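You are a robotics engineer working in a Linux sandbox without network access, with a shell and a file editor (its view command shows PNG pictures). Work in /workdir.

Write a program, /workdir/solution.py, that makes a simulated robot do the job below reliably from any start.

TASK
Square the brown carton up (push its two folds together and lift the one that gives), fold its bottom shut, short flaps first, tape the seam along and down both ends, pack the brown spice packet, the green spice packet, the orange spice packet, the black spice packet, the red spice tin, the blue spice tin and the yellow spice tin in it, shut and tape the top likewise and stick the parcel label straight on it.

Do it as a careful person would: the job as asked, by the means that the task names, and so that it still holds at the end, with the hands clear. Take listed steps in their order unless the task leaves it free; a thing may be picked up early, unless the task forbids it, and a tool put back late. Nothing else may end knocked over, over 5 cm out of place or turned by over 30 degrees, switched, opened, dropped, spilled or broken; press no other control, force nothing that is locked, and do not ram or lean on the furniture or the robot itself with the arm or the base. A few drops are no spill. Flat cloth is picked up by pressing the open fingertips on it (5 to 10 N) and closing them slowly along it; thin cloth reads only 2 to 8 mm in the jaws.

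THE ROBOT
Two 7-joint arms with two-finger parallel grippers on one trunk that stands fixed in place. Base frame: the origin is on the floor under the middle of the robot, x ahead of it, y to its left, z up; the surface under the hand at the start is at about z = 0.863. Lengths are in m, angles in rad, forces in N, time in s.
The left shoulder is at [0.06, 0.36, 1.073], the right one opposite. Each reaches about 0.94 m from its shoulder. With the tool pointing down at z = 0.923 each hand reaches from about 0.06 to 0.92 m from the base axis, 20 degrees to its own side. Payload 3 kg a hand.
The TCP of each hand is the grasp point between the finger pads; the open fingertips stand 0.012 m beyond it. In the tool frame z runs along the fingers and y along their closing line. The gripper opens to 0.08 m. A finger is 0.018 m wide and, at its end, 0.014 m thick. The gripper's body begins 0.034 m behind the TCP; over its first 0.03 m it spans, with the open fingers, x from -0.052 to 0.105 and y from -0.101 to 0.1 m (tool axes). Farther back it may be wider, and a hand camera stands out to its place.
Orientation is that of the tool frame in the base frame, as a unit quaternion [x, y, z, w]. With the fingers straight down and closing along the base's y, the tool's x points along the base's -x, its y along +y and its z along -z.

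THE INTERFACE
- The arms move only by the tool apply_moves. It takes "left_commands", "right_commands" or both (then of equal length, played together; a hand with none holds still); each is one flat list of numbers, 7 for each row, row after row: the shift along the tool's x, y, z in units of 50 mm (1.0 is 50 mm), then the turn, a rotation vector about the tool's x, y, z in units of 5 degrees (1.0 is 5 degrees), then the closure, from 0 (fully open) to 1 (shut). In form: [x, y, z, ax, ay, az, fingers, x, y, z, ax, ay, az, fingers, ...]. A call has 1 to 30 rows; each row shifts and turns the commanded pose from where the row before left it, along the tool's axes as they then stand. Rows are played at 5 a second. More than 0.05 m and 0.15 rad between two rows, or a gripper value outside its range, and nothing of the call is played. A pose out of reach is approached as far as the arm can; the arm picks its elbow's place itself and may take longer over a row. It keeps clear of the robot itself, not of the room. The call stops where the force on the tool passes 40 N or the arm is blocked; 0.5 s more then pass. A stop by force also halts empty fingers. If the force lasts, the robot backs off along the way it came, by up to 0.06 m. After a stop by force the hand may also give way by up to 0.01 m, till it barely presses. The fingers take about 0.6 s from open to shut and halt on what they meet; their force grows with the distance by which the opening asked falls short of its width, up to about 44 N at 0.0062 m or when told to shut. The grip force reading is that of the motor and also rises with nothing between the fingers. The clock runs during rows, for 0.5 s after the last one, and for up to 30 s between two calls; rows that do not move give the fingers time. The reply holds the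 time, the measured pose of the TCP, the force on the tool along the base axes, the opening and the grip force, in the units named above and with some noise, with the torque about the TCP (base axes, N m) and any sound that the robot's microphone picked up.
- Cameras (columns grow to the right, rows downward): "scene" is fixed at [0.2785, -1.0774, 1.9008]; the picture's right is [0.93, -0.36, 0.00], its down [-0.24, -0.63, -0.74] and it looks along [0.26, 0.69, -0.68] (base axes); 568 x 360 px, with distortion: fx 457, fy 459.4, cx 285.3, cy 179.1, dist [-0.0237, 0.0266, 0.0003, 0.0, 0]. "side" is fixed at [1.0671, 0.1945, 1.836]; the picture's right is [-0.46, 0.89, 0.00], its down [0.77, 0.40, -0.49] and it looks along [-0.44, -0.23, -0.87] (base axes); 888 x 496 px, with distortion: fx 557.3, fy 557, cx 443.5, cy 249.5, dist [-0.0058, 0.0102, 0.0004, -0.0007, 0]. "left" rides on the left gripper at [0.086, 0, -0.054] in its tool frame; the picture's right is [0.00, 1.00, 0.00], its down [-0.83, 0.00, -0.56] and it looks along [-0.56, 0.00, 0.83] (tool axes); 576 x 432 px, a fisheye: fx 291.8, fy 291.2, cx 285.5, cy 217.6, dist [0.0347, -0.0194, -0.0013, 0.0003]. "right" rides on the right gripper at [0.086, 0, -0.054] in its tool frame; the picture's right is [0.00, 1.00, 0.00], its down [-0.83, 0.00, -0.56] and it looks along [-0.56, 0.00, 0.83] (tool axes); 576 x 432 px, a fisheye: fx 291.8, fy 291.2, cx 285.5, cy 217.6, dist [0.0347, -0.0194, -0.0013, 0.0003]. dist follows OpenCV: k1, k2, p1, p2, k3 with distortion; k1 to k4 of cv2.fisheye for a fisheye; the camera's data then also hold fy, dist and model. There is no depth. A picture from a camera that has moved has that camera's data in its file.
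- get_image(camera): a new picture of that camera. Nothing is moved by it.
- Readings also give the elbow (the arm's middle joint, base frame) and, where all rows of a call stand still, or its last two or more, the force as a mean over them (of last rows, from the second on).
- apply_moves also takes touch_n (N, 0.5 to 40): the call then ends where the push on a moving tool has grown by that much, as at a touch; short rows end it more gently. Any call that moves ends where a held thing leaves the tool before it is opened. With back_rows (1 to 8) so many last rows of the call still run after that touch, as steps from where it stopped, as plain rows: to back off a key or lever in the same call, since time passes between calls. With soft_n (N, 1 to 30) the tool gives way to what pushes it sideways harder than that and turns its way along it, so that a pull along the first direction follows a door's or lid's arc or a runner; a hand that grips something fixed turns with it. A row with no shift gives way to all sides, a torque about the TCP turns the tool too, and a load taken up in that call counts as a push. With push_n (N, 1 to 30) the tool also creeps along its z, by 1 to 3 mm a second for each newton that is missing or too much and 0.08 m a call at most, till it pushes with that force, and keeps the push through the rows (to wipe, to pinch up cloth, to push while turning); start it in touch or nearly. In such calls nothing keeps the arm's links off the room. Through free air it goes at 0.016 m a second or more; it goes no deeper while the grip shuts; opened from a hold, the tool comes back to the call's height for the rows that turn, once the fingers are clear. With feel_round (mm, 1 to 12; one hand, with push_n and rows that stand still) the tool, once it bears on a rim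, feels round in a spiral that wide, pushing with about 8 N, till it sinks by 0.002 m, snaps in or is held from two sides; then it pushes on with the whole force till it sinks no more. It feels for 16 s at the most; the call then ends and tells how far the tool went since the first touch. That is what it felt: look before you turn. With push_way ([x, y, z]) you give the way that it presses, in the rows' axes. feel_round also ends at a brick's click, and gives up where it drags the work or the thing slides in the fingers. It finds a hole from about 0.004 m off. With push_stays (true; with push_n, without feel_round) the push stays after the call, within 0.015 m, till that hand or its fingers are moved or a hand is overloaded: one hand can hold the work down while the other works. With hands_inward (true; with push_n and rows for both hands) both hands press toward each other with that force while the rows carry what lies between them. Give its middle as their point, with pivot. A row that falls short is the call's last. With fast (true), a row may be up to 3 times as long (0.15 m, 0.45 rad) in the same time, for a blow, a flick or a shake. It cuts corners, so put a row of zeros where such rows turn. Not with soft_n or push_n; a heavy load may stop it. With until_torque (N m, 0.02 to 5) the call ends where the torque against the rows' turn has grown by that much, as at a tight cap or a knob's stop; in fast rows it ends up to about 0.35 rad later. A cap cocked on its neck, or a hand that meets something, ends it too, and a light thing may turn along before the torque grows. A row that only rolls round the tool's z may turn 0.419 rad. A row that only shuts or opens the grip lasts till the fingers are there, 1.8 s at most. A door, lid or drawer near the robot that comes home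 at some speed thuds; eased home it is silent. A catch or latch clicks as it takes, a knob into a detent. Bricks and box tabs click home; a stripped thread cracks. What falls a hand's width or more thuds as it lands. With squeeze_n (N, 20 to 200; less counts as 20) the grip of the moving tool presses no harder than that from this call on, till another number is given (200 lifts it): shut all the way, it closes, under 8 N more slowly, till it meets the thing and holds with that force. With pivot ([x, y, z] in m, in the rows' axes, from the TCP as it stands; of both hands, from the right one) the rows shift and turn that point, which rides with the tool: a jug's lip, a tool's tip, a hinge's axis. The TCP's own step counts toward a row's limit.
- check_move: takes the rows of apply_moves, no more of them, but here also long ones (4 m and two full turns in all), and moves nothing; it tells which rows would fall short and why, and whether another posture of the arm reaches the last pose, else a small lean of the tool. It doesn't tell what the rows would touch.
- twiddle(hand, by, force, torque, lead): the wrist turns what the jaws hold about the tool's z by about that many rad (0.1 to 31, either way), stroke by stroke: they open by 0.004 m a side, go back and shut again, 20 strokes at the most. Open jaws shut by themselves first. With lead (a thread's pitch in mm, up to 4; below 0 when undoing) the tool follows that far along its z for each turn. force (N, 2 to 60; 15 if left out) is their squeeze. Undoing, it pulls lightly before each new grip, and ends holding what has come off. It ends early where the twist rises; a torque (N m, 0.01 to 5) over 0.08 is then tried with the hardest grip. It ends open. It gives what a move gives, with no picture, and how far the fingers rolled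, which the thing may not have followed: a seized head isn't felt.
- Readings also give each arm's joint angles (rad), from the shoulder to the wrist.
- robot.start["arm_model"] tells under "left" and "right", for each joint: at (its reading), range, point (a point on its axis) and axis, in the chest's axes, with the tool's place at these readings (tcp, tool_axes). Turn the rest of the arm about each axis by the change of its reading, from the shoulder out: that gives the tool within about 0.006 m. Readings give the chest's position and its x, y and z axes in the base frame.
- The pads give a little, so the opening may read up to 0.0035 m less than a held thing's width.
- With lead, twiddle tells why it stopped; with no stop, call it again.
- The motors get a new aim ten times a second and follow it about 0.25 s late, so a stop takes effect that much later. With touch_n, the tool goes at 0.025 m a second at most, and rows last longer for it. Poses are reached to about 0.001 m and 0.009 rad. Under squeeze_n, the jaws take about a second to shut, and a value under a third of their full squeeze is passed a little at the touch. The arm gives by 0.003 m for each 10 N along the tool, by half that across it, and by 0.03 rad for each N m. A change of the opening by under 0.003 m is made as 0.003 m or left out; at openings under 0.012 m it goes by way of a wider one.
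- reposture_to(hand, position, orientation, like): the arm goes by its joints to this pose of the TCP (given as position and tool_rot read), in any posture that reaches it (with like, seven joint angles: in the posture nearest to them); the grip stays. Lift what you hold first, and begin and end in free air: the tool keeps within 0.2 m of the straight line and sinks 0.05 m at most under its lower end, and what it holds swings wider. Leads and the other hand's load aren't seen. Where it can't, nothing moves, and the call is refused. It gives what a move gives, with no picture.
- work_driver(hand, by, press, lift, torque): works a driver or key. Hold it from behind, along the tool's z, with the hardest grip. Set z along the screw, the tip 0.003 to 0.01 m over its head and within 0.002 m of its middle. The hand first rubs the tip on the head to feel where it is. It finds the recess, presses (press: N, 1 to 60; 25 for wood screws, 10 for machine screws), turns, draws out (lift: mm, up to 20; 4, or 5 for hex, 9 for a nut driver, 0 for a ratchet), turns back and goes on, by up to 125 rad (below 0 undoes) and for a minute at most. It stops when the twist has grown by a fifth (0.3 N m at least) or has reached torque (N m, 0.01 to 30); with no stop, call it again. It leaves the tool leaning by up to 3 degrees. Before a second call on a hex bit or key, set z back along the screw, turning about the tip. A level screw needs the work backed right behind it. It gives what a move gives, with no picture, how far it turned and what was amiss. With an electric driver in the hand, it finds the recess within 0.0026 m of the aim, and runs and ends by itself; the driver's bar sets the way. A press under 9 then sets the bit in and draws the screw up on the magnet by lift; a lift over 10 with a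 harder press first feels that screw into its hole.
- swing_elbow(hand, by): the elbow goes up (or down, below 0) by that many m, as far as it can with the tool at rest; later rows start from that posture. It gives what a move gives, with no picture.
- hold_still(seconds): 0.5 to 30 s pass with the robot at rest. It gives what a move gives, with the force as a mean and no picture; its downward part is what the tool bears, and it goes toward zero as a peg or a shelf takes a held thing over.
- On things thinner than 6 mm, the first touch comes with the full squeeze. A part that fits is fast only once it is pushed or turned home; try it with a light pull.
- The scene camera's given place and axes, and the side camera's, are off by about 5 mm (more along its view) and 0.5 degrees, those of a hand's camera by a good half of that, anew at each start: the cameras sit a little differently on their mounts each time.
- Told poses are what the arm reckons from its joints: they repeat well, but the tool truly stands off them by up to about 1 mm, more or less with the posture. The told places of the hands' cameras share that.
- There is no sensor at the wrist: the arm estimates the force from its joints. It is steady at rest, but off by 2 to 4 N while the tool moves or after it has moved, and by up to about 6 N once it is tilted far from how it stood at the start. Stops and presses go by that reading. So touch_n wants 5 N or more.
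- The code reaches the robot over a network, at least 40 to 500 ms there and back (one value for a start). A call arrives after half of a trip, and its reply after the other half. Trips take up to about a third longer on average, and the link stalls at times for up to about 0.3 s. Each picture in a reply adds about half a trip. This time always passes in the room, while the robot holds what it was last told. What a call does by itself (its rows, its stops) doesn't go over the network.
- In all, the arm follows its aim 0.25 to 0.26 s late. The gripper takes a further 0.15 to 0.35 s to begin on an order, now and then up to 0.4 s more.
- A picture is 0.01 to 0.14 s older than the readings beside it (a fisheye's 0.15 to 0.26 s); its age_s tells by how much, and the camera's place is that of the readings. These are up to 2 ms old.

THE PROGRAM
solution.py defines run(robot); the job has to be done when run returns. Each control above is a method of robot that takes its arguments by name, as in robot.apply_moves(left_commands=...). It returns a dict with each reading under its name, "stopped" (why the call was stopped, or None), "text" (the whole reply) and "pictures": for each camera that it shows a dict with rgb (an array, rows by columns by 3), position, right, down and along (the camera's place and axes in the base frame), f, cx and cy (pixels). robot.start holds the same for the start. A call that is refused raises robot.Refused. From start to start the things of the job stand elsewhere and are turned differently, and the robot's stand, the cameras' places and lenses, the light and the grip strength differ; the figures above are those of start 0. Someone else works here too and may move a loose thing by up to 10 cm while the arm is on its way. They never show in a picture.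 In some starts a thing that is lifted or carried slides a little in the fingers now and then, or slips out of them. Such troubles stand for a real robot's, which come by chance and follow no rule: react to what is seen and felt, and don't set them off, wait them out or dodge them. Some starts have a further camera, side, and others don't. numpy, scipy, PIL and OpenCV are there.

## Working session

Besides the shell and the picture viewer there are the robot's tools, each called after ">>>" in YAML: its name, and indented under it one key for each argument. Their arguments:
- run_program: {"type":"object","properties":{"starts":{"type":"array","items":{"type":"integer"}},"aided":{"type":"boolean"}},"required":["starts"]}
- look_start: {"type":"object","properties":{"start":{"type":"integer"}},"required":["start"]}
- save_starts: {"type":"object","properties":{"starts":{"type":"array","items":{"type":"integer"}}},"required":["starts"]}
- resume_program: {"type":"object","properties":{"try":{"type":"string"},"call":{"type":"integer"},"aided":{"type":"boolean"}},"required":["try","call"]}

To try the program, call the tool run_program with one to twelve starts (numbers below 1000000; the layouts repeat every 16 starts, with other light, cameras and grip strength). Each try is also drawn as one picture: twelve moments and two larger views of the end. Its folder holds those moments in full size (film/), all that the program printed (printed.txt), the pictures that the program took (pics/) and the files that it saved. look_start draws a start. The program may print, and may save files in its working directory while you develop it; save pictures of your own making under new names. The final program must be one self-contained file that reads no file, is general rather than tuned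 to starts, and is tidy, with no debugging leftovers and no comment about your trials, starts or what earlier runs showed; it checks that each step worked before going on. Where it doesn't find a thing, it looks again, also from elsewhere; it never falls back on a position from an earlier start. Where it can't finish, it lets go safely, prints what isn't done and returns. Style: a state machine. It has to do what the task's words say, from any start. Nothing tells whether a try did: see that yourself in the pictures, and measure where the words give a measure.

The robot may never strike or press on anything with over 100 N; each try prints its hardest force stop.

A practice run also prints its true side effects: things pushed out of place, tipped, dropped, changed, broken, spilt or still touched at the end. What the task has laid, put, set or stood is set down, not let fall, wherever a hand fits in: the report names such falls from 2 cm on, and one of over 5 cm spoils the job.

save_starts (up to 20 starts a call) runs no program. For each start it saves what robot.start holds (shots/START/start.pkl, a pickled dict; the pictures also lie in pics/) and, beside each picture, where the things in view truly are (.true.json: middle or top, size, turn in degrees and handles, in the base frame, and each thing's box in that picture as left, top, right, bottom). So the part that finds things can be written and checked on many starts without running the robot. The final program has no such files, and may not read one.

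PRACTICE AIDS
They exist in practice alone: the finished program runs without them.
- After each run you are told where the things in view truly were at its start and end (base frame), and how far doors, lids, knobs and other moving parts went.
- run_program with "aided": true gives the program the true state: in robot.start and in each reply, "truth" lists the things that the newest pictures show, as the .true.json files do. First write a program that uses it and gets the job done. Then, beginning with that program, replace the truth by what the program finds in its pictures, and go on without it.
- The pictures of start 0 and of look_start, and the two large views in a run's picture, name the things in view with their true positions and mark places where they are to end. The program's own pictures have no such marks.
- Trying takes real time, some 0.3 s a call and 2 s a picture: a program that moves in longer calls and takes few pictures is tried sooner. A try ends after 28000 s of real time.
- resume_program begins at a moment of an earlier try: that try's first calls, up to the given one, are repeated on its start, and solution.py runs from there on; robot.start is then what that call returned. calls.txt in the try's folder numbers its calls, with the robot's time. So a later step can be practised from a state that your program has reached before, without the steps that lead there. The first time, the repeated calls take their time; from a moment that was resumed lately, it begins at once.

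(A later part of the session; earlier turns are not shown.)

```bash
cd /workdir; wc -l dev/*.py; tail -30 solution.py; cat dev/d_job.py
```

```text
   187 dev/a_motion.py
   247 dev/b_sight.py
    43 dev/base0.py
   233 dev/c_room.py
    38 dev/cam.py
   741 dev/d_job.py
    21 dev/data.py
     5 dev/ed.py
    53 dev/kin.py
    22 dev/lay.py
     3 dev/lib.py
    63 dev/mock.py
     2 dev/mockhook.py
    15 dev/mont.py
    34 dev/ov.py
     8 dev/res.py
    12 dev/sum.py
   104 dev/z_dev.py
  1831 total
        if 'brown carton' in T:
            c=T['brown carton']; C=np.array(c['centre']); w=T.get('brown carton back wall'); e=turn(Z,c['yaw'])@X
            if 'flat' in j.room.at: C=C+0.0855*e
            elif c["tilt"]>60: C=C+0.0872*np.cross(e,Z)*np.sign(np.cross(e,Z)[:2]@(pose[:2]-C[:2]))
            o='err(%.0f,%.0f,%.1f)'%(*((pose[:2]-C[:2])*1e3),wrap(pose[2]-c['yaw'],0,180))
        log('-- carton %s key %s %s'%(f3(pose),key,o)); return pose,key
    j.find_carton=find_carton
    cf=j.confirm
    def confirm(hand,name,within):
        old=j.room.at[name].copy()
        def refine(*a):
            p,s=_refine(*a); log('.. %s moved %s score %.2f'%(name,f3((p-old)*[1e3,1e3,1],0),s)); return p,s
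        globals()['refine']=refine
        try: return cf(hand,name,within)
        finally: globals()['refine']=_refine
    j.confirm=confirm
    ts=Box.tape_seen
    def tape_seen(b,*v):
        g=ts(b,*v); log('-- tape',' '.join('%d'%(100*x) for x in g)); return g
    Box.tape_seen=tape_seen
    if hook: hook(j,r)
    try: j.run(state)
    except (Halt,SystemExit): pass
    log('== end @%d'%r.n)
    return j,r
import base64
SAVED=pickle.loads(base64.b64decode('gASVwgYAAAAAAAB9lCiMAW6US2+MBXN0YXRllIwEdGFwZZSMAmF0lH2UKIwDZ3VulIwWbnVtcHkuX2NvcmUubXVsdGlhcnJheZSMDF9yZWNvbnN0cnVjdJSTlIwFbnVtcHmUjAduZGFycmF5lJOUSwCFlEMBYpSHlFKUKEsBSwOFlGgKjAVkdHlwZZSTlIwCZjiUiYiHlFKUKEsDjAE8lE5OTkr/////Sv////9LAHSUYolDGFqqlI2oYeI/prKBgsp227/Wl7J5wE0WQJR0lGKMBmZlZWRlcpRoCWgMSwCFlGgOh5RSlChLAUsDhZRoFolDGGh+nOOrReY/IYLf5bEo4r92yHdFOwcLQJR0lGKMB2xlYWZsZXSUaAloDEsAhZRoDoeUUpQoSwFLA4WUaBaJQxiBDJzzjlfuPyEmTTBgXGu/OgOJO3kFJkCUdJRijAVicm93bpRoCWgMSwCFlGgOh5RSlChLAUsDhZRoFolDGBiuR+F6FN4/T99PjZdu0j8AAAAAAIBGQJR0lGKMBWdyZWVulGgJaAxLAIWUaA6HlFKUKEsBSwOFlGgWiUMYVuGgN2oa5j91d5+ATljaPwAuuTTY8D5AlHSUYowGb3JhbmdllGgJaAxLAIWUaA6HlFKUKEsBSwOFlGgWiUMY5flItrJJ6T8QdijLG1zDP4Crmg6l611AlHSUYowFYmxhY2uUaAloDEsAhZRoDoeUUpQoSwFLA4WUaBaJQxiWKWjhEj3nPwH4b/fxp9Q/akNpNAjFV0CUdJRijANyZWSUaAloDEsAhZRoDoeUUpQoSwFLA4WUaBaJQxgaazaNCgLjP6JcHegeYNA/4oKcUiosMkCUdJRijARibHVllGgJaAxLAIWUaA6HlFKUKEsBSwOFlGgWiUMY+Chcj8L12D/O8dJNYhDIPwAAAAAAAAAAlHSUYowGeWVsbG93lGgJaAxLAIWUaA6HlFKUKEsBSwOFlGgWiUMYaoVqkQC84T9meooIc4zWP+K7arrSN/w/lHSUYowEb3BlbpRoCWgMSwCFlGgOh5RSlChLAUsDhZRoFolDGNWNfqP5NuE/VK6OV32Vlj/UVlBZExNmQJR0lGJ1jAVlZGdlc5RoB4wGc2NhbGFylJOUaBOMAmY4lImIh5RSlChLA2gXTk5OSv////9K/////0sAdJRiQwhzPQrXo3DNP5SGlFKUaGNoZkMIwhxaZDvf3z+UhpRSlIaUjANib3iUaAloDEsAhZRoDoeUUpQoSwFLA4WUaBaJQxjVjX6j+TbhP1Sujld9lZY/1FZQWRMTZkCUdJRiRz/H752yLQ5WhpSMA2FpbZR9lCiMBGxlZnSUaAloDEsAhZRoDoeUUpQoSwFLA4WUaBaJQxjwRfCT8ffgP+lC/jelusw/Y2ZS4iqW9T+UdJRiaAloDEsAhZRoDoeUUpQoSwFLA0sDhpRoFolDSGCljHH1o0q/ObUlIO3/7z9AMpOXSA5xv20CEZlepu0/YKWMcfWjSr9XbUbL0xLYv1dtRsvTEti/QDKTl0gOcb+ltza5S6btv5R0lGKGlIwFcmlnaHSUaAloDEsAhZRoDoeUUpQoSwFLA4WUaBaJQxg5cs6C42HkPzdaRiweEdu/fT81XrpJ8j+UdJRiaAloDEsAhZRoDoeUUpQoSwFLA0sDhpRoFolDSON3Hu1FB++/qIVx3btAub+t3G+VaKTMP6ym69Dejri/Z/6UAwvY7z9Zwrn68YuXP88kIMv4ysy/oMTpiaE3Sz+RCaazDC7vv5R0lGKGlHWMBHRvbGSUfZQoaHlHP7R64UeuFHtoh0c/jrhR64UeuHWMA2pvYpR9lCiMBm1vdW50c5R9lChoeWgJaAxLAIWUaA6HlFKUKEsBSwaFlGgWiUMwonopEtzRcD/9rqp3ZbZev00HsrZeqGc/qY7l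yeCvcb/P48KQC3dgP2FaNeKA+1i/lHSUYmiHaAloDEsAhZRoDoeUUpQoSwFLBoWUaBaJQzAFKs+/YKVQPzacN1TDMGU/YuIZVG0gez9YsA++5rFtP3WF6N6y1Xq/zYiKovirYz+UdJRidYwEcGF0aJRoCWgMSwCFlGgOh5RSlChLAUsBSwOGlGgWiUMYwlQyY1KU4z9lQWg2EXqlv+jCA7HwoVPAlHSUYowEdHViZZRoCWgMSwCFlGgOh5RSlChLAUsDhZRoFolDGHAhT91jKOM/YMGg+RRHkj9Mr2r3nJdTwJR0lGKMCGd1bl9ob21llE6MBHNpZGWUjAZib3R0b22UjAZwYWNrZWSUXZSMB2F0dGVtcHSUSwF1jANvZmaUSwB1Lg=='))
def hook(j,r):
    j.gun_home=np.array([0.574,-0.4295,5.7]); j.lifted={'gun'}; j.attempt=1
def run(robot): dev(robot,SAVED,until='flip',hook=hook)


# ---------------------------------------------------------------- poses of the hands at the carton

# The height of the upper long creases: bottom up on the open top flaps, and upright on the shut bottom.
CREASE = {"bottom": 0.187, "top": 0.103}


class Box:
    """The standing carton. Its seam runs along d, toward the left hand's end; s points to the left hand's side."""

    def __init__(self, pose, height):
        self.pose, self.height = np.array(pose, float), height
        self.d = turn(Z, pose[2]) @ X
        self.s = np.cross(self.d, Z)

    def at(self, along, across, up):
        """A point measured from the middle of the opening."""
        return placed((along, -across, self.height + up), self.pose)

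    def pinch(self, k, up):
        """Fingers astride the upper edge of a short flap."""
        return self.at(k * HALF_L, 0, FLAP - 0.004 + up), tool(-Z, k * self.s)

    def short_flap(self, k, inside, up):
        """Open hand at one end, with its inner fingertip that far inside the wall and over the crease."""
        tilt = 0 if k > 0 else np.interp(up, [0.05, 0.1], [0, 14])
        R = tool(-Z * cosd(tilt) + k * self.d * sind(tilt), k * self.s)
        inward = R[:, 1] * np.sign(R[:, 1] @ (-k * self.d))
        return self.at(k * (HALF_L - inside), 0, up - 0.0035) - 0.047 * inward - 0.012 * R[:, 2], R, 0.08

    def long_flap(self, k, inside, up, along=0.0):
        """Open hand at one side, with both fingertips that far inside the wall and over the crease."""
        R = tool(-Z * cosd(30) - k * self.s * sind(30), k * self.s)
        return self.at(along, k * (HALF_W - inside), up) - R @ [-0.009, 0, 0.012], R, 0.08

    def astride(self, up, opening):
        """One fingertip on each long flap, near the left hand's end of the seam."""
        R = tool(-Z * cosd(20) - self.d * sind(20), self.d)
        return self.at(0.075, 0, up) - R @ [0.009, 0, 0.012], R, opening

    def roller(self, along, up, lean):
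        """The hand that has the gun's roller there on the seam's line, with the handle leading by `lean`."""
        ex, ey = -Z * cosd(lean) - self.d * sind(lean), -self.d * cosd(lean) + Z * sind(lean)
        G = np.column_stack([ex, ey, np.cross(ex, ey)])
        return self.at(along, 0, up) + G @ (GUN_GRIP - ROLLER), G @ GUN_TOOL

    def ends(self):
        """Places from which each hand's camera sees one end wall and the top."""
        return {h: (self.at(0.225 * k, 0.2 * k, 0.15), self.pose[2] + 35 + 90 * k, 45) for h, k in SIDE.items()}

    def tape_seen(self, near, far):
        """Every 2 cm up one end, along the seam and down the other: how much stronger or glossier the colour is there than beside it."""
        def gain(view, along, up):
            across = np.array([[self.at(along, s, up) for s in row] for row in ((-0.012, -0.004, 0.004, 0.012), (-0.05, -0.04, 0.04, 0.05))])
            on, beside = view.sample(view.saturation + np.log(view.value + 0.02) / 2, across).mean(1)
            return np.nan_to_num(on - beside)
        return ([gain(far, -0.1235, up) for up in (-0.03, -0.012)] + [gain(near, 0.1235, up) for up in (-0.012, -0.03)]
                + [max(gain(view, along, 0.003) for view in (far, near)) for along in np.linspace(-0.11, 0.11, 12)])

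    def flank(self, k, gap, height, roll, tilt):
        """Open fingertips against a long wall, at that height over the table."""
        R = tool(-k * self.s, turn(self.s, roll) @ -Z) @ turn(Y, tilt)
        return self.at(0, k * (0.089 + gap + 0.009 * abs(sind(tilt))), height - self.height) - 0.012 * R[:, 2], R, 0.08

    def inside(self, lane, along, height, tilt=0.0):
        """The hand within the carton, in one of the two lanes that its camera leaves it."""
        return self.at(along, lane * 0.027, height - self.height), tool(-Z * cosd(tilt) + self.d * sind(tilt), -lane * self.s)


def camera_pose(eye, yaw, pitch):
    """The hand's pose for a camera at `eye` whose clear view is centred that far from straight down."""
    R = down(yaw, pitch - 20)
    return eye - R @ [0.086, 0, -0.054], R


def pinching(tip, way, pitch):
    """A hand whose fingertips meet there, one over the other, pointing along `way` and down."""
    R = tool(way * cosd(pitch) - Z * sind(pitch), np.cross(way, Z))
    return tip - 0.012 * R[:, 2], R


# ---------------------------------------------------------------- the job

# Places of the cameras, each as (eye, yaw, pitch).
LOOKOUTS = [
    {"left": ((0.40, 0.24, 1.33), 0, 3), "right": ((0.40, -0.28, 1.33), 0, 3)},
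    {"left": ((0.62, 0.20, 1.29), 0, 22), "right": ((0.58, -0.40, 1.29), 0, 16)},
    {"left": ((0.55, 0.36, 1.29), -100, 11), "right": ((0.55, -0.42, 1.29), 100, 11)},
    {"left": ((0.72, 0.42, 1.25), -60, 12), "right": ((0.50, -0.58, 1.27), 20, 20)},
]
BESIDE = {"left": ((0.53, 0.31, 1.33), -90, 42), "right": ((0.53, -0.31, 1.33), 90, 42)}
SEEN = 0.14
# For each item in turn: its lane, the end that it goes to, and how far from the middle its inner side is pushed.
SLOTS = {"brown": (1, -1, 0.07), "green": (1, 1, 0.073), "orange": (1, 1, 0.029), "black": (1, 0, 0),
         "red": (-1, -1, 0.066), "blue": (-1, 1, 0.066), "yellow": (-1, 0, 0)}


class Job:
    """Each state does one step, checks it and names the next. A state that meets trouble is begun again."""

    def __init__(self, robot):
        self.robot, self.arms, self.room = robot, Arms(robot), Room()
        self.mounts, self.views = dict.fromkeys(HANDS, np.zeros(6)), []
        self.path = self.tube = self.box = self.gun_home = self.put_back = None
        self.side, self.packed, self.lifted, self.attempt = "bottom", [], set(), 0

    def run(self, state="survey"):
        visits = collections.Counter()
        while state != "done":
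            step = state, self.side, len(self.packed)
            visits[step] += 1
            if self.attempt > 5 or visits[step] > 30:
                print(f"Not done: the step '{state}' ({self.side}, {len(self.packed)} items packed) and all that follows it.")
                return
            try:
                state, self.attempt = getattr(self, state)(), 0
            except (Trouble, self.robot.Refused) as trouble:
                print(f"{state}: {trouble}")
                self.attempt += 1
                self.let_go()

    def let_go(self):
        """Sets down what the hands hold, and draws them clear."""
        arms, put_back = self.arms, self.put_back

        def back_off(hand):
            p, R = arms.aim[hand]
            back = p - 0.04 * R[:, 2]
            arms.move(**{hand: [(None, None, min(arms.opening(hand) + 0.015, 0.08))] * 3 + [(back,)]}, speed=0.06)

        def rise(hand):
            p, R = arms.aim[hand]
            arms.move(**{hand: [(reachable(hand, np.array([*p[:2], max(p[2], TABLE + 0.28)]), R),)]})

        self.put_back, arms.aim = None, {h: arms.pose(h) for h in HANDS}
        for action in [put_back] * bool(put_back) + [functools.partial(step, h) for step in (back_off, rise) for h in HANDS]:
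            with contextlib.suppress(Trouble, self.robot.Refused):
                action()

    def both(self, path, **options):
        return self.arms.move(**{h: path(k) for h, k in SIDE.items()}, **options)

    def lower_carton(self):
        self.arms.move(**{h: [(self.arms.aim[h][0] - 0.09 * Z,)] for h in HANDS}, touch_n=5)

    # ------------------------------------------------------------ looking

    def view(self, hand):
        picture = self.robot.get_image(camera=hand)["pictures"][hand]
        return View(picture, hand, self.arms.opening(hand), self.mounts[hand])

    def look(self, places):
        self.arms.travel(**{h: [(*camera_pose(*place), 0.08)] for h, place in places.items()})
        views = [self.view(h) for h in places]
        for h in places:
            self.arms.unwind(h)
        return views

    def find(self, views, names):
        """Notes where these things are, and returns those that the views don't show."""
        missing = []
        for name in names:
            forms = [name, *FALLEN.get(name, ())] if name in self.lifted else [name]
            pose, score, form = max(((*search(views, SHAPES[form], YAWS[name], self.room.region(name)), form) for form in forms), key=lambda fit: fit[1])
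            if score > SEEN * (1 if name in ITEMS else 1.3):
                self.room.at[name], self.room.form[name] = pose, form
            else:
                missing.append(name)
        return missing

    def find_again(self, hand, names):
        views = []
        for places in LOOKOUTS:
            views += self.look({hand: places[hand]})
            if len(views) > 1 and not (names := self.find(views, names)):
                return
        raise Trouble("can't find: " + ", ".join(names))

    def confirm(self, hand, name, within):
        """Measures a thing anew from where the hand is."""
        pose, score = refine([self.view(hand)], SHAPES[self.room.form[name]], self.room.at[name])
        if score < 1.7 * SEEN or math.dist(pose[:2], self.room.at[name][:2]) > within:
            raise Trouble(f"not where it was: {name}")
        return pose

    def find_carton(self, shapes, near, first=BESIDE):
        """The pose of the carton and the key of the shape that fits it best."""
        self.views = views = []
        for places in (first, LOOKOUTS[0]):
            views += self.look(places)
            fits = [(*refine(views, shape, np.array(near, float), 0.03), key) for key, shape in shapes.items()]
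            if max(fit[1] for fit in fits) < 2 * SEEN:
                where = np.linalg.norm(AREA[..., :2] - near[:2], axis=-1) < 0.2
                fits += [(*search(views, shape, near[2] + np.arange(-45, 46, 9), where), key) for key, shape in shapes.items()]
            pose, score, key = max(fits, key=lambda fit: fit[1])
            if score > 1.5 * SEEN:
                return pose, key
        raise Trouble("can't find the carton")

    def find_box(self, *angles, first=BESIDE):
        """Measures the standing carton anew, and returns the one of these angles that its long flaps are nearest to."""
        height = CREASE[self.side]
        pose, angle = self.find_carton({angle: standing(height, angle) for angle in angles}, np.array([*self.box.pose, 0]), first)
        self.box, self.room.at["open"] = Box(pose[:3], height), pose[:3]
        return angle

    def survey(self):
        room, views = self.room, []
        for places in LOOKOUTS:
            views += self.look(places)
            if len(views) < 6:
                continue
            self.mounts = find_mounts(views)
            room.edges = near, left = table_edges(views)
            missing = self.find(views, ("flat", *FIXED, *ITEMS))
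            if not missing:
                room.at["flat"], self.gun_home = slotted_end(views, room.at["flat"]), room.at["gun"]
                room.edges = near, min(left, max(room.at[name][1] for name in ITEMS) + 0.1)
                return "clear"
        raise Trouble("can't find: " + ", ".join(missing))
< truncated lines 272-516 >
...s did not stay folded")
        return "tape"

    def tape(self):
        if self.attempt:
            self.find_box(50, 90)
        self.bring_gun(self.room.gun_stand(self.gun_home), self.room.can_take_gun)
        if not (self.attempt and self.taped()):
            self.take_gun()
            self.lay_tape()
            self.return_gun()
            if not self.taped():
                raise Trouble("the tape has gaps")
        return "flip" if self.side == "bottom" else "label"

    def taped(self):
        return self.find_box(50, 90, first=self.box.ends()) == 90 and min(self.box.tape_seen(*self.views[:2])) > 0.06

    def gun_grasp(self, back=0.0):
        pose = self.room.at["gun"]
        return placed(GUN_GRIP - back * X, pose), turn(Z, pose[2]) @ GUN_TOOL

    def bring_gun(self, goal, fits=lambda pose: True):
        """Sees to it that the tape gun lies near that pose, the right way up."""
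        for _ in range(6):
            self.find_again("right", ["gun"])
            pose, upright = self.room.at["gun"], self.room.form["gun"] == "gun"
            wanted = goal if upright else gun_in_the_open(180 * round(pose[2] / 180))
            if math.dist(pose[:2], wanted[:2]) > 0.025 or abs(wrap(pose[2] - wanted[2])) > 12 or (upright and not fits(pose)):
                self.slide_gun(wanted)
            elif upright:
                return
            else:
                self.turn_gun_over()
        raise Trouble("can't get the tape gun to its place")

    def grip_handle(self, p, R, newtons):
        arms = self.arms
        arms.travel(right=[(reachable("right", np.array([*p[:2], TABLE + 0.3]), R), R, 0.05), (p + 0.1 * Z,), (p + 0.04 * Z,)])
        arms.trim("right")
        if arms.move(right=[(p,)], touch_n=8):
            raise Trouble("the hand met something on its way to the tape gun")
        arms.shut("right", newtons=newtons)
        if arms.opening("right") < 0.015:
            raise Trouble("the tape gun is not in the fingers")

    def slide_gun(self, goal):
        """Shifts the gun by the top of its handle, with the hand's body high enough to pass over the label's feeder."""
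        steps = self.room.gun_slide(goal)
        self.grip_handle(*steps[0], 200)
        self.arms.move(right=steps, speed=0.04, spin=0.3)
        self.arms.move(right=[(None, None, 0.05)] * 3 + [(steps[-1][0] + 0.2 * Z,)])

    def turn_gun_over(self):
        """Lets the gun hang from the end of its handle, and lays it down to the other side."""
        arms, pose = self.arms, self.room.at["gun"]
        p, (x, y, _) = placed((-0.047, 0, 0.022), pose), gun_in_the_open(0)

        def hanging(ahead, height, pitch):
            return {"right": (np.array([x - 0.047 + ahead, y, TABLE + height]), down(0, pitch))}

        self.grip_handle(p, down(pose[2] + 180), 20)
        arms.move(right=[(p + 0.31 * Z,)], speed=0.08)
        arms.travel(right=[hanging(0.3, 0.33, 0)["right"]], speed=0.12, spin=0.5)
        arms.sweep(hanging, [(0.3, 0.33, 0), (0.28, 0.32, 40), (0.21, 0.28, 40), (0.13, 0.23, 30), (0.05, 0.14, 15), (0.01, 0.06, 0), (0, 0.031, 0)], speed=0.06, spin=0.4)
        arms.move(right=[(None, None, 0.05)] * 3 + [hanging(0, 0.25, 0)["right"]])

    def take_gun(self):
        """Grips the handle with one finger up against the roll, which braces the gun in the jaws."""
        arms, (p, R) = self.arms, self.gun_grasp(0.015)
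        arms.travel(right=[(p + 0.3 * Z, R, 0.05), (p + 0.15 * Z,)])
        self.room.at["gun"] = self.confirm("right", "gun", 0.02)
        p, R = self.gun_grasp(0.015)
        arms.move(right=[(p + 0.06 * Z, R)])
        arms.trim("right")
        self.confirm("right", "gun", 0.008)
        if arms.move(right=[(p,)], touch_n=8):
            raise Trouble("the hand met something on its way to the tape gun")
        p, R = self.gun_grasp(-0.005)
        arms.move(right=[(None, None, 0.028)] * 3 + [(p,), (), ()], speed=0.02)
        arms.shut("right")
        if not 0.018 < arms.opening("right") < 0.025:
            raise Trouble("the tape gun is not in the fingers")
        self.put_back = self.return_gun
        self.lifted.add("gun")
        arms.move(right=[(p + 0.03 * Z,), (p + 0.25 * Z,)], speed=0.1)

    def lay_tape(self):
        """Up one end, along the seam and down the other end, while the left hand holds the flaps."""
        arms, box = self.arms, self.box

        def roll(keys, **options):
            arms.sweep(lambda along, up, lean: {"right": box.roller(along, up, lean)}, keys, **options)

        arms.travel(right=[([0.52, -0.3, 1.2],), ([0.55, -0.2, 1.25], box.roller(0, 0, 90)[1])], left=[(), box.astride(0.1, 0.075)])
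        arms.move(left=[box.astride(*key) for key in ((0.05, 0.075), (0.035, 0.055), (0.02, 0.04), (-0.002, 0.04))], speed=0.05)
        arms.press("left", -Z, 14)
        arms.travel(right=[box.roller(-0.2, 0.15, 45)])
        roll([(-0.2, 0.15, 45), (-0.16, 0.06, -5), (-0.15, -0.06, -5)])
        arms.trim("right")
        arms.heard, firm = "", np.interp(arms.last["right_grip_force"], [22, 34], [0, 0.006])
        for n, wall in enumerate(-0.12 - firm + np.array([0, 0.004, 0.008])):
            dabs = [(along, up, -5) for up in np.linspace(-0.058, -0.006, 6) for along in (-0.128, wall, wall)]
            roll([(-0.15, 0.005, -5)] * (n > 0) + [(-0.15, -0.06, -5), *dabs, (-0.127, 0.008, -5)], speed=0.05)
            if "rip" in arms.heard:
                break
        up = 0.018
        roll([(-0.127, 0.008, -5), (-0.127, up, 0)] + [(-0.113, up, 22)] * 4)
        free, push = arms.force("right")[2], 0
        while push < 6.5:
            up -= min(8 - push, 6) * 0.00022
            if up < 0.003:
                raise Trouble("the roller does not bear on the carton")
            roll([(-0.113, up, 22)] * 3)
            push = arms.force("right")[2] - free
        roll([(-0.113, up, 22), (-0.045, up, 22)], speed=0.05)
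        arms.move(left=[box.astride(0.03, 0.04), *(box.long_flap(1, 0.04, *key) for key in ((0.045, 0.07), (0.03, 0.03), (0.014, 0.03)))], speed=0.1)
        arms.raise_elbow("left")
        arms.press("left", -Z, 18)
        roll([(-0.045, up, 22), (-0.045, up - 0.002, 40), (-0.045, up - 0.006, 56)])
        roll([(-0.045, up - 0.006, 56), (0.112, up - 0.006, 56)], speed=0.05)
        roll([(0.112, up - 0.006, 56), (0.122, up - 0.002, 56), (0.13, 0.014, 56), (0.142, 0.01, 56), (0.143, -0.008, 56)], speed=0.04)
        wall = 0.127 + firm / 4
        roll([(0.143, -0.008, 56), (wall, -0.006, 56), (wall, -0.006, 56), (wall, -0.06, 56)], speed=0.04)
        roll([(wall, -0.06, 56), (0.15, -0.06, 56), (0.16, 0.06, 56)], speed=0.1)
        arms.move(left=[box.long_flap(1, 0.04, 0.04, 0.03), box.long_flap(1, -0.08, 0.12, 0.03)])
        arms.travel(right=[box.roller(0.15, 0.1, 70), ([0.45, -0.2, 1.25], box.roller(0, 0, 90)[1])])

    def return_gun(self):
        arms, (p, R) = self.arms, self.gun_grasp()
        if arms.opening("right") < 0.015:
            raise Trouble("the tape gun has slipped out")
        start = arms.aim["right"][0]
        arms.travel(right=[([*start[:2], max(start[2], 1.2)],), ([0.5, -0.33, 1.2], R), (p + 0.15 * Z,), (p + 0.06 * Z,)])
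        arms.trim("right")
        arms.move(right=[(p + 0.001 * Z,)], touch_n=12)
        self.put_back = None
        arms.move(right=[(None, None, 0.04)] * 3 + [self.gun_grasp(0.012), (p + 0.1 * Z,), (p + 0.3 * Z,)])

    def flip(self):
        """Turns the carton over between the fingertips, which hold it only while they stand nearly square on its walls."""
        if self.attempt:
            self.find_box(90 if self.side == "bottom" else 0)
        if self.side == "top":
            return "place"
        arms, start = self.arms, self.box

        def holding(gap, height, roll, tilt):
            box = Box(start.pose - 0.015 * start.s * roll / 180, start.height)
            return {h: box.flank(k, gap, height, roll, tilt) for h, k in SIDE.items()}

        arms.travel(**{h: [step] for h, step in holding(0.07, 0.27, 0, 90).items()})
        arms.sweep(holding, [(0.07, 0.27, 0, 90), (0.05, 0.18, 0, 35), (0.015, 0.137, 0, 14)])
        arms.trim(*HANDS)
        arms.sweep(holding, [(0.015, 0.137, 0, 14), (0.005, 0.127, 0, 14), (-0.004, 0.127, 0, 14)], speed=0.03)
        if (arms.force("left") - arms.force("right")) @ start.s < 8:
            raise Trouble("the hands do not bear on the carton")
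        self.put_back = self.lower_carton
        arms.sweep(holding, [(-0.004, 0.127, 0, 14), (-0.004, 0.19, 0, 0)], speed=0.06, spin=0.4)
        arms.sweep(holding, [(-0.004, 0.19, 0, 0), (-0.004, 0.19, 180, 0)], spin=0.5)
        self.side = "top"
        arms.sweep(holding, [(-0.004, 0.19, 180, 0), (-0.004, 0.1, 180, -14), (-0.004, 0.078, 180, -14)], speed=0.06, spin=0.4)
        arms.sweep(holding, [(-0.004, 0.078, 180, -14), (-0.004, 0.063, 180, -14)], speed=0.02)
        self.put_back = None
        arms.sweep(holding, [(-0.004, 0.063, 180, -14), (0.008, 0.066, 180, -14), (0.03, 0.11, 180, -22), (0.07, 0.2, 180, -30), (0.09, 0.28, 160, -70)], speed=0.1)
        self.find_box(0)
        return "place"

    # ------------------------------------------------------------ packing

    def pack(self):
        """Sets the next item into the middle of its lane and pushes it to its end."""
        arms, room, name = self.arms, self.room, ITEMS[len(self.packed)]
        if self.attempt:
            self.find_box(0)
        if self.attempt or not self.packed:
            self.find_again("left", ITEMS[len(self.packed):])
        if not room.grasp(name, room.at[name], True):
            self.park(name)
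            return "pack"
        p, R, _ = self.pick(name, True)
        pose, score = refine([self.view("right")], standing(CREASE["top"], 0), self.box.pose)
        if score < 1.5 * SEEN:
            raise Trouble("the carton is not where it was")
        self.box, room.at["open"] = Box(pose, CREASE["top"]), pose
        box, (lane, end, inner) = self.box, SLOTS[name]
        entry = 0 if end else -0.016 * (lane > 0)
        arms.travel(left=[self.above(p, R, 0.25), box.inside(lane, entry, 0.25)])
        arms.trim("left")
        arms.move(left=[box.inside(lane, entry, 0.17)])
        if arms.move(left=[box.inside(lane, entry, 0.041)], touch_n=8):
            raise Trouble("the hand met something in the carton")
        along, tilt = {1: (0.028, 15), 0: (entry, 0), -1: (-0.016, 0)}[end]
        arms.move(left=[box.inside(lane, along, 0.041, tilt)], speed=0.04, spin=0.3)
        self.put_back = None
        arms.move(left=[(None, None, arms.opening("left") + 0.011)] * 4 + [box.inside(lane, along - 0.03 * sind(tilt), 0.07, tilt)], speed=0.05)
        self.packed.append(name)
        del room.at[name]
        if end:
            behind, tilt = {1: (-0.016, 0), -1: (0.028, 15)}[end]
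            arms.move(left=[(None, None, 0.0)] * 2 + [box.inside(lane, behind, 0.07, tilt)], speed=0.06, spin=0.4)
            if not arms.move(left=[box.inside(lane, behind, 0.043, tilt)], touch_n=8):
                along = min(0.016, inner - 0.014)
                spread = np.linspace(0, 2 * (inner - 0.014 - along), 8)
                arms.move(left=[box.inside(lane, end * along, 0.041), *((None, None, gap) for gap in spread), (), ()], speed=0.04, spin=0.3)
        arms.move(left=[(*box.inside(lane, 0, 0.08), 0.04), box.inside(lane, 0, 0.25)], speed=0.1)
        return "pack" if len(self.packed) < len(ITEMS) else "place"

    # ------------------------------------------------------------ the label

    def label(self):
        """Peels the label off by its overhanging end, and lays it lengthwise on the top, far end first."""
        arms, room = self.arms, self.room
        if self.attempt:
            self.find_box(90)
            self.find_again("right", ["feeder"])
        p, R = camera_pose(placed((-0.18, 0, 0.33), room.at["feeder"]), room.at["feeder"][2], 32)
        arms.travel(left=[camera_pose(*BESIDE["left"])], right=[(reachable("right", p, R), R, 0.08)])
        box, feeder = self.box, self.confirm("right", "feeder", 0.02)
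        way = turn(Z, feeder[2]) @ X

        def peeling(ahead, up, pitch, opening):
            return *pinching(placed((ahead - 0.044, 0, 0.075 + up), feeder), way, pitch), opening

        arms.travel(right=[peeling(-0.02, 0.2, 55, 0.04), peeling(-0.02, 0.04, 55, 0.04)])
        arms.trim("right")
        arms.move(right=[peeling(-0.02, 0, 52, 0.04), peeling(0, 0, 49, 0.04), (), ()], speed=0.04, spin=0.3)
        arms.move(right=[peeling(0, 0, 49, 0.02)] * 3 + [peeling(0.002, 0.01, 49, 0.02), peeling(0.006, 0.02, 49, 0.02)], speed=0.03)
        arms.shut("right")
        with contextlib.suppress(Slipped):  # The label is too thin for the jaws to tell.
            arms.move(right=[peeling(0.006, 0.12, 49, 0)], speed=0.04)
        arms.move(right=[peeling(0, 0.2, 49, 0)], speed=0.04)
        view = self.view("right")
        if np.nanmean(view.sample(view.likeness("dark"), placed(lattice(0, 0.05, -0.03, 0.03, 0.075, 0.075, 0.01), feeder)[None])) < 0.5:
            raise Trouble("the label has stayed on its feeder")
        far, way = box.at(-0.052, -0.04, 0.002), -box.d

        def laying(back, up, pitch):
            return {"right": pinching(far - back * way + up * Z, way, pitch)}

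        arms.travel(right=[laying(0.059, 0.15, 45)["right"]], speed=0.15)
        arms.trim("right")
        arms.sweep(laying, [(0.059, 0.15, 45), (0.059, 0.083, 45), (0.078, 0.06, 45), (0.087, 0.042, 45), (0.0915, 0.028, 48), (0.092, 0.024, 50)], speed=0.03)
        arms.move(right=[(None, None, 0.014)] * 4)
        arms.sweep(laying, [(0.092, 0.024, 50), (0.12, 0.03, 50), (0.13, 0.08, 60)], speed=0.03)
        self.find_label()
        return "smooth"

    def find_label(self):
        self.find_box(90)
        pose, score = refine(self.views, SHAPES["label"], np.array([*self.box.at(0.005, -0.04, 0)[:2], self.box.pose[2]]), 0.02)
        if score < 2 * SEEN:
            raise Trouble("the label is not on the carton")
        return pose

    def smooth(self):
        """Presses the label down from end to end, and sees that it lies straight."""
        arms, box = self.arms, self.box
        arms.travel(right=[(box.at(-0.04, -0.04, 0.1), tool(-Z, box.d), 0.03)])
        for along in (-0.04, -0.01, 0.02, 0.05):
            arms.move(right=[(arms.aim["right"][0] + 0.012 * Z,), (box.at(along, -0.04, 0.028),)])
            if not arms.move(right=[(box.at(along, -0.04, 0.002),)], speed=0.012, touch_n=9):
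                raise Trouble("the hand did not meet the carton")
        arms.move(right=[(arms.aim["right"][0] + 0.15 * Z,)])
        if abs(self.find_label()[2] - self.box.pose[2]) > 8:
            print("Not done: the label is not straight.")
        return "tidy"

    def tidy(self):
        """Slides the tape gun back to its own place, if it had to be shifted."""
        self.bring_gun(self.gun_home)
        return "done"


def run(robot):
    Job(robot).run()
```

```bash
cd /workdir; sed -n 232,482p dev/d_job.py
```

```text
        arms.travel(left=[(*self.above(p - 0.1 * R[:, 2], R, 0.25), opening), (p - 0.08 * R[:, 2],)])
        pose = self.confirm("left", name, 0.015)
        twist = turn(Z, 0 if name in TINS else wrap(pose[2] - room.at[name][2], 0, 180))
        p, R = twist @ (p - [*room.at[name][:2], 0]) + [*pose[:2], 0], twist @ R
        room.at[name] = np.array([*pose[:2], room.at[name][2] + heading(twist @ X)])
        arms.aim["left"] = arms.pose("left")
        arms.move(left=[(p - 0.07 * R[:, 2], R), (p - 0.04 * R[:, 2],)])
        if arms.move(left=[(p,)], touch_n=8):
            raise Trouble(f"the hand met something on its way to the {name} item")
        self.confirm("left", name, 0.015)
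        arms.shut("left", newtons=20)
        if arms.opening("left") < 0.03:
            raise Trouble(f"the {name} item is not in the fingers")
        self.put_back = functools.partial(self.set_down, p, R, opening)
        arms.move(left=[(p - 0.08 * R[:, 2],)], speed=0.08)
        return p, R, opening

    def set_down(self, p, R, opening):
        """Carries the held item to that pose of the hand."""
        arms, (start, held) = self.arms, self.arms.aim["left"]
        if arms.opening("left") < 0.03:
            raise Trouble("the item has slipped out")
        height, hover = 0.25 if "open" in self.room.at else 0.105, p - 0.08 * R[:, 2]
        arms.travel(left=[self.above(start, held, height), self.above(hover, held, height), self.above(hover, R, height), (hover,), (p - 0.03 * R[:, 2],)])
        arms.move(left=[(p + 0.001 * Z,)], touch_n=8)
        self.put_back = None
        arms.move(left=[(None, None, opening)] * 4 + [(hover,), self.above(hover, R, 0.25)])

    def park(self, name, path=None):
        """Sets an item, or the neighbour that keeps the hand from it, out of the way."""
        room = self.room
        name = room.first_to_shift(name)
        grasp = room.grasp(name, room.at[name], False)
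        if grasp is None or room.parking(name, grasp, path) is None:
            return self.drag(name)
        grasp = self.pick(name, False)
        pose, p, R = room.parking(name, grasp, path) or (room.at[name], *grasp[:2])
        self.set_down(p, R, grasp[2])
        room.at[name] = pose

    def drag(self, name):
        """Draws an item under the fingertips to where it can be grasped."""
        arms, plan = self.arms, self.room.dragging(name)
        if plan is None:
            raise Trouble(f"there is no room to shift the {name} item")
        p, R, shift = plan
        arms.travel(left=[(*self.above(p - 0.1 * R[:, 2], R, 0.25), 0.0), (p - 0.08 * R[:, 2],), (p - 0.02 * R[:, 2] + 0.008 * Z,)])
        arms.trim("left")
        if arms.move(left=[(p + 0.008 * Z,), (p - 0.008 * Z,)], speed=0.015, touch_n=5):
            p = arms.aim["left"][0]
            arms.move(left=[(), (), (p + shift,)], speed=0.03, push_n=7, push_way=(R.T @ -Z).tolist())
        arms.move(left=[(arms.aim["left"][0] + 0.02 * Z - 0.04 * R[:, 2],)])
        arms.move(left=[self.above(*arms.aim["left"], 0.25)])
        self.find_again("left", [name])

    # ------------------------------------------------------------ from the flat carton to the standing one

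    def clear(self):
        """Shifts one item that is in the way of the work, or that could not be packed from where it lies."""
        room = self.room
        if self.attempt:
            self.find_again("left", ITEMS)
        self.path = room.slide_path()
        if self.path is None:
            raise Trouble("there is no room to square the carton")
        for name in ITEMS:
            alone = {**dict.fromkeys(ITEMS), "flat": None, "open": PACK_AT}
            if room.leeway(rim(name, room.at[name]), self.path) < (0.008 if len(self.path) > 1 else 0) or not room.grasp(name, room.at[name], True, **alone):
                self.park(name, self.path)
                return "clear"
        return "slide" if len(self.path) > 1 else "square"

    def find_flat(self):
        self.room.at["flat"] = self.find_carton({0: SHAPES["flat"]}, self.room.at["flat"])[0]
        return self.room.at["flat"]

    def slide(self):
        """Draws the flat carton along its path under two fingertips. Small circles on the way let it turn with them."""
        arms, start = self.arms, self.room.at["flat"]
        if math.dist(self.find_flat()[:2], start[:2]) > 0.008:
            return "clear"
        yaw = wrap(self.path[:, 2].mean() + 90, 70, 180) - self.path[:, 2].mean()
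        poses = np.vstack([self.path[0], *(np.linspace(a, b, 2 + int(max(abs(b - a) / [0.007, 0.007, 1])))[1:] for a, b in zip(self.path, self.path[1:]))])
        circles = [min(0.007, 0.002 * i, 0.002 * (len(poses) - 1 - i)) * turn(Z, 72 * i) @ X for i in range(len(poses))]
        steps = [(placed((0, 0, 0.0255), pose) + circle, down(pose[2] + yaw)) for pose, circle in zip(poses, circles)]
        arms.travel(right=[(steps[0][0] + 0.15 * Z, steps[0][1], 0.08), (steps[0][0] + 0.02 * Z,)])
        if not arms.move(right=[(steps[0][0] - 0.012 * Z,)], touch_n=6):
            raise Trouble("the hand did not meet the flat carton")
        level = (arms.aim["right"][0][2] - steps[0][0][2]) * Z
        arms.move(right=[()] * 3 + [(p + level, R) for p, R in steps[1:]] + [()] * 2, speed=0.1, push_n=10)
        arms.move(right=[(arms.aim["right"][0] + 0.15 * Z,)])
        self.room.at["flat"] = self.path[-1]
        self.find_flat()
        return "clear"

    def square(self):
        """Pushes the two folds together and lifts the one that gives, then bends the creases so that it stays open."""
        arms, flat = self.arms, self.find_flat()
        if not self.room.ready(flat):
            return "clear"
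        e = turn(Z, flat[2]) @ X
        middle, across = placed((-0.0045, 0, 0), flat), np.cross(Z, e)

        def folds(angle, bite, up=0.0):
            """The hands at the folds for that angle of the walls. Late on, the left fold is lifted to leave its hand room."""
            lift, lean, early = (np.interp(angle, (2, 47, 62, 80, 100, 128), values) for values in
                                 ((0, 0.003, 0.018, 0.05, 0.082, 0.118), (0, 0, 12, 21, 33, 52), (1, 1, 0.5, 0, 0, 0)))
            rock = math.degrees(math.asin(lift / 0.2395))
            left = (0.0375 - 0.2395 * cosd(rock) - 0.012 * cosd(lean) + bite) * e
            left[2] = max(lift + 0.0035 - 0.012 * sind(lean), 0.0135 + min(lift, 0.0015) + 0.009 * sind(lean))
            right = (0.0495 + 0.171 * cosd(angle - rock) - 0.0054 * early - bite) * e
            right[2] = 0.0015 + 0.171 * sind(angle - rock) + 0.008 * early
            return {"left": (middle + left + up * Z, turn(across, -lean) @ tool(-Z, -e), 0.05),
                    "right": (middle + right + up * Z, turn(across, -6 * early) @ tool(-Z, e), 0.05)}

        arms.travel(**{h: [folds(2, -0.012, up)[h] for up in (0.18, 0.05)] for h in HANDS})
        arms.trim(*HANDS)
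        if arms.sweep(folds, [(2, -0.012, 0.05), (2, -0.012, 0)], touch_n=10):
            raise Trouble("a hand met something beside the carton")
        arms.sweep(folds, [(2, -0.012)] + [(2, 0.007)] * 4, speed=0.02)
        squeeze = (arms.force("right") - arms.force("left")) @ e / 2
        if squeeze < 4:
            raise Trouble("the hands are not at the folds")
        bite = 0.007 + (min(25 + 3 * self.attempt, 31) - squeeze) / 2000
        arms.sweep(folds, [(2, 0.007), (2, bite), (2, bite), (5, bite)], speed=0.008)
        arms.sweep(folds, [(5, bite), (9, bite), (14, 0.85 * bite), (21, 0.6 * bite), (28, 0.35 * bite), (47, 0.001)], speed=0.025)
        arms.sweep(folds, [(47, 0.001), (62, 0), (80, 0), (100, 0), (128, 0)], speed=0.04)
        arms.wait(5)
        arms.sweep(folds, [(128, 0), (100, 0), (84, 0)], speed=0.04)
        (left, _), (right, _) = arms.aim["left"], arms.aim["right"]
        arms.move(right=[(right + 0.03 * e + 0.02 * Z,), (right + 0.03 * e + 0.1 * Z,)], left=[(left - 0.015 * e,), (left - 0.05 * e + 0.02 * Z,)], speed=0.05)
        arms.move(left=[(left - 0.06 * e + 0.22 * Z,)])
        if self.find_tube([*(middle - 0.082 * e)[:2], flat[2]]) < 30:
            raise Trouble("the carton did not open")
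        del self.room.at["flat"]
        return "stand"

    def find_tube(self, near):
        """Measures the lying carton anew, and returns the angle of its narrow walls."""
        self.tube, angle = self.find_carton({angle: lying_tube(angle) for angle in (2, *range(35, 100, 7))}, np.array(near))
        return angle

    def stand(self):
        """Takes the lying carton by its two short bottom flaps and stands it on its top."""
        arms, angle = self.arms, self.find_tube(self.tube)
        e = turn(Z, self.tube[2]) @ X
        bottom, middle = np.cross(e, Z), placed((0, 0, 0.089), self.tube)
        R = tool(-bottom - Z, Z)

        def flap(k, angle, back=0.0, up=0.0):
            return middle - k * 0.1215 * e + 0.12 * (e * cosd(angle) + Z * sind(angle)) + (up - 0.0855) * Z + (0.1255 + back) * bottom, R

        def carrying(t, gap):
            Q = turn(Z, t * wrap(STAND_AT[2] - 180 - self.tube[2])) @ turn(e, -90 * t)
            centre = middle + t * (np.array([*STAND_AT[:2], 0]) - middle)
            centre[2] = TABLE + 0.1355 * sind(90 * t) + 0.089 * cosd(90 * t) + gap
            return {h: (centre + Q @ (flap(k, 90)[0] - middle), Q @ R) for h, k in SIDE.items()}

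        arms.travel(**{h: [(flap(k, angle, 0.02, 0.24)[0] - k * 0.05 * e, tool(-Z, -bottom), 0.08), flap(k, angle, 0.04, 0.1), flap(k, angle, 0.035, 0.02)] for h, k in SIDE.items()})
        arms.trim(*HANDS)
        self.both(lambda k: [flap(k, angle), (None, None, 0.02), (*flap(k, 90), 0.008)], speed=0.05)
        arms.shut(*HANDS)
        if min(arms.opening(h) for h in HANDS) < 0.0015:
            raise Trouble("a flap is not in the fingers")
        self.put_back = self.lower_carton
        arms.sweep(carrying, [(0, 0), (0, 0.045), (0.7, 0.045), (1, 0.025)], speed=0.08, spin=0.4)
        arms.sweep(carrying, [(1, 0.025), (1, 0.002)], speed=0.03)
        self.put_back = None
        self.both(lambda k: [(None, None, 0.06)] * 3)
        arms.move(**{h: [(arms.aim[h][0] + [0, 0, 0.045],), (arms.aim[h][0] + [-0.04, 0.03 * k, 0.08], tool(-Z, X))] for h, k in SIDE.items()})
        self.box = Box(STAND_AT, CREASE["bottom"])
        self.find_box(0)
        return "place"

    def place(self):
        """Carries the open carton by its short flaps to where the next work is done."""
        arms, packing = self.arms, self.side == "top" and len(self.packed) < len(ITEMS)
        goal = PACK_AT if packing else SHUT_AT
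        if self.attempt or self.packed:
            self.find_box(0)
        box = self.box
        p, R = box.pinch(1, 0.035)
        arms.travel(left=[(p + 0.04 * box.d, R, 0.07), (p,)], right=[(*box.pinch(-1, 0.035), 0.07), ()])
        arms.trim(*HANDS)
        if self.both(lambda k: [box.pinch(k, -0.015)], touch_n=8):
            raise Trouble("a finger came down on a flap")
        arms.shut(*HANDS)
        ways = [Box(pose, box.height) for pose in np.linspace(box.pose, goal, 8)]
        self.both(lambda k: [way.pinch(k, -0.007) for way in ways] + [ways[-1].pinch(k, -0.0155)], speed=0.08, spin=0.5)
        self.both(lambda k: [(None, None, 0.06)] * 3 + [(*ways[-1].pinch(k, 0.035), 0.08)])
        self.box = ways[-1]
        self.find_box(0)
        if math.dist(self.box.pose[:2], goal[:2]) > 0.01 or abs(self.box.pose[2] - goal[2]) > 3:
            raise Trouble("the carton did not stay where it was put")
        return "pack" if packing else "fold"

    # ------------------------------------------------------------ shutting and taping

    def fold(self):
        """Folds the short flaps in, then holds them down with one hand while the first long flap goes over them."""
        arms = self.arms
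        if self.attempt:
            self.find_box(0, 20, 35, 50)
        box = self.box

        def short(inside, up):
            return {h: box.short_flap(k, inside, up) for h, k in SIDE.items()}

        def between(up):
            return box.at(0, 0.045, up + 0.012), tool(-Z, box.s)

        def pushing(hand, angle):
            """The fingertips begin on the flap's edge, so that they press the carton down rather than over."""
            r, lap = np.interp(angle, [0, 35, 60, 90], [0.082, 0.082, 0.07, 0.052]), np.interp(angle, [35, 60], [0.009, 0])
            off = 0.002 + 0.018 * max(0, sind(angle - 60))
            return box.long_flap(SIDE[hand], r * sind(angle) - off * cosd(angle) + lap * cosd(30), r * cosd(angle) + off * sind(angle) + lap * sind(30))

        def swing(hand):
            arms.move(**{hand: [pushing(hand, 1)]}, speed=0.03)
            arms.sweep(lambda angle: {hand: pushing(hand, angle)}, [1, 35, 60, 93], speed=0.04)

        arms.travel(**{h: [step] for h, step in short(-0.02, 0.1).items()})
        arms.trim(*HANDS)
        arms.sweep(short, [(-0.02, 0.1), (-0.02, 0.05), (0.024, 0.05), (0.024, -0.014)], speed=0.06)
        arms.wait(4)
        arms.sweep(short, [(0.024, -0.014), (0.024, 0.04), (0.01, 0.11)], speed=0.08)
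        arms.move(left=[between(0.11), between(0.05)], right=[box.long_flap(-1, -0.03, 0.12), box.long_flap(-1, 0.006, 0.1)])
        arms.move(left=[between(-0.012)], speed=0.05)
        swing("right")
        arms.move(left=[between(0.1), box.long_flap(1, 0.006, 0.115), box.long_flap(1, 0.006, 0.1)])
        swing("left")
        arms.wait(2)
        self.both(lambda k: [box.long_flap(k, inside, up) for inside, up in ((0.04, 0.035), (-0.02, 0.07), (-0.05, 0.12))], speed=0.08)
        if self.find_box(0, 20, 35, 50) < 30:
            raise Trouble("the flaps did not stay folded")
        return "tape"

    def tape(self):
        if self.attempt:
            self.find_box(50, 90)
        self.bring_gun(self.room.gun_stand(self.gun_home), self.room.can_take_gun)
        if not (self.attempt and self.taped()):
            self.take_gun()
            self.lay_tape()
            self.return_gun()
            if not self.taped():
                raise Trouble("the tape has gaps")
        return "flip" if self.side == "bottom" else "label"

    def taped(self):
        return self.find_box(50, 90, first=self.box.ends()) == 90 and min(self.box.tape_seen(*self.views[:2])) > 0.06
```

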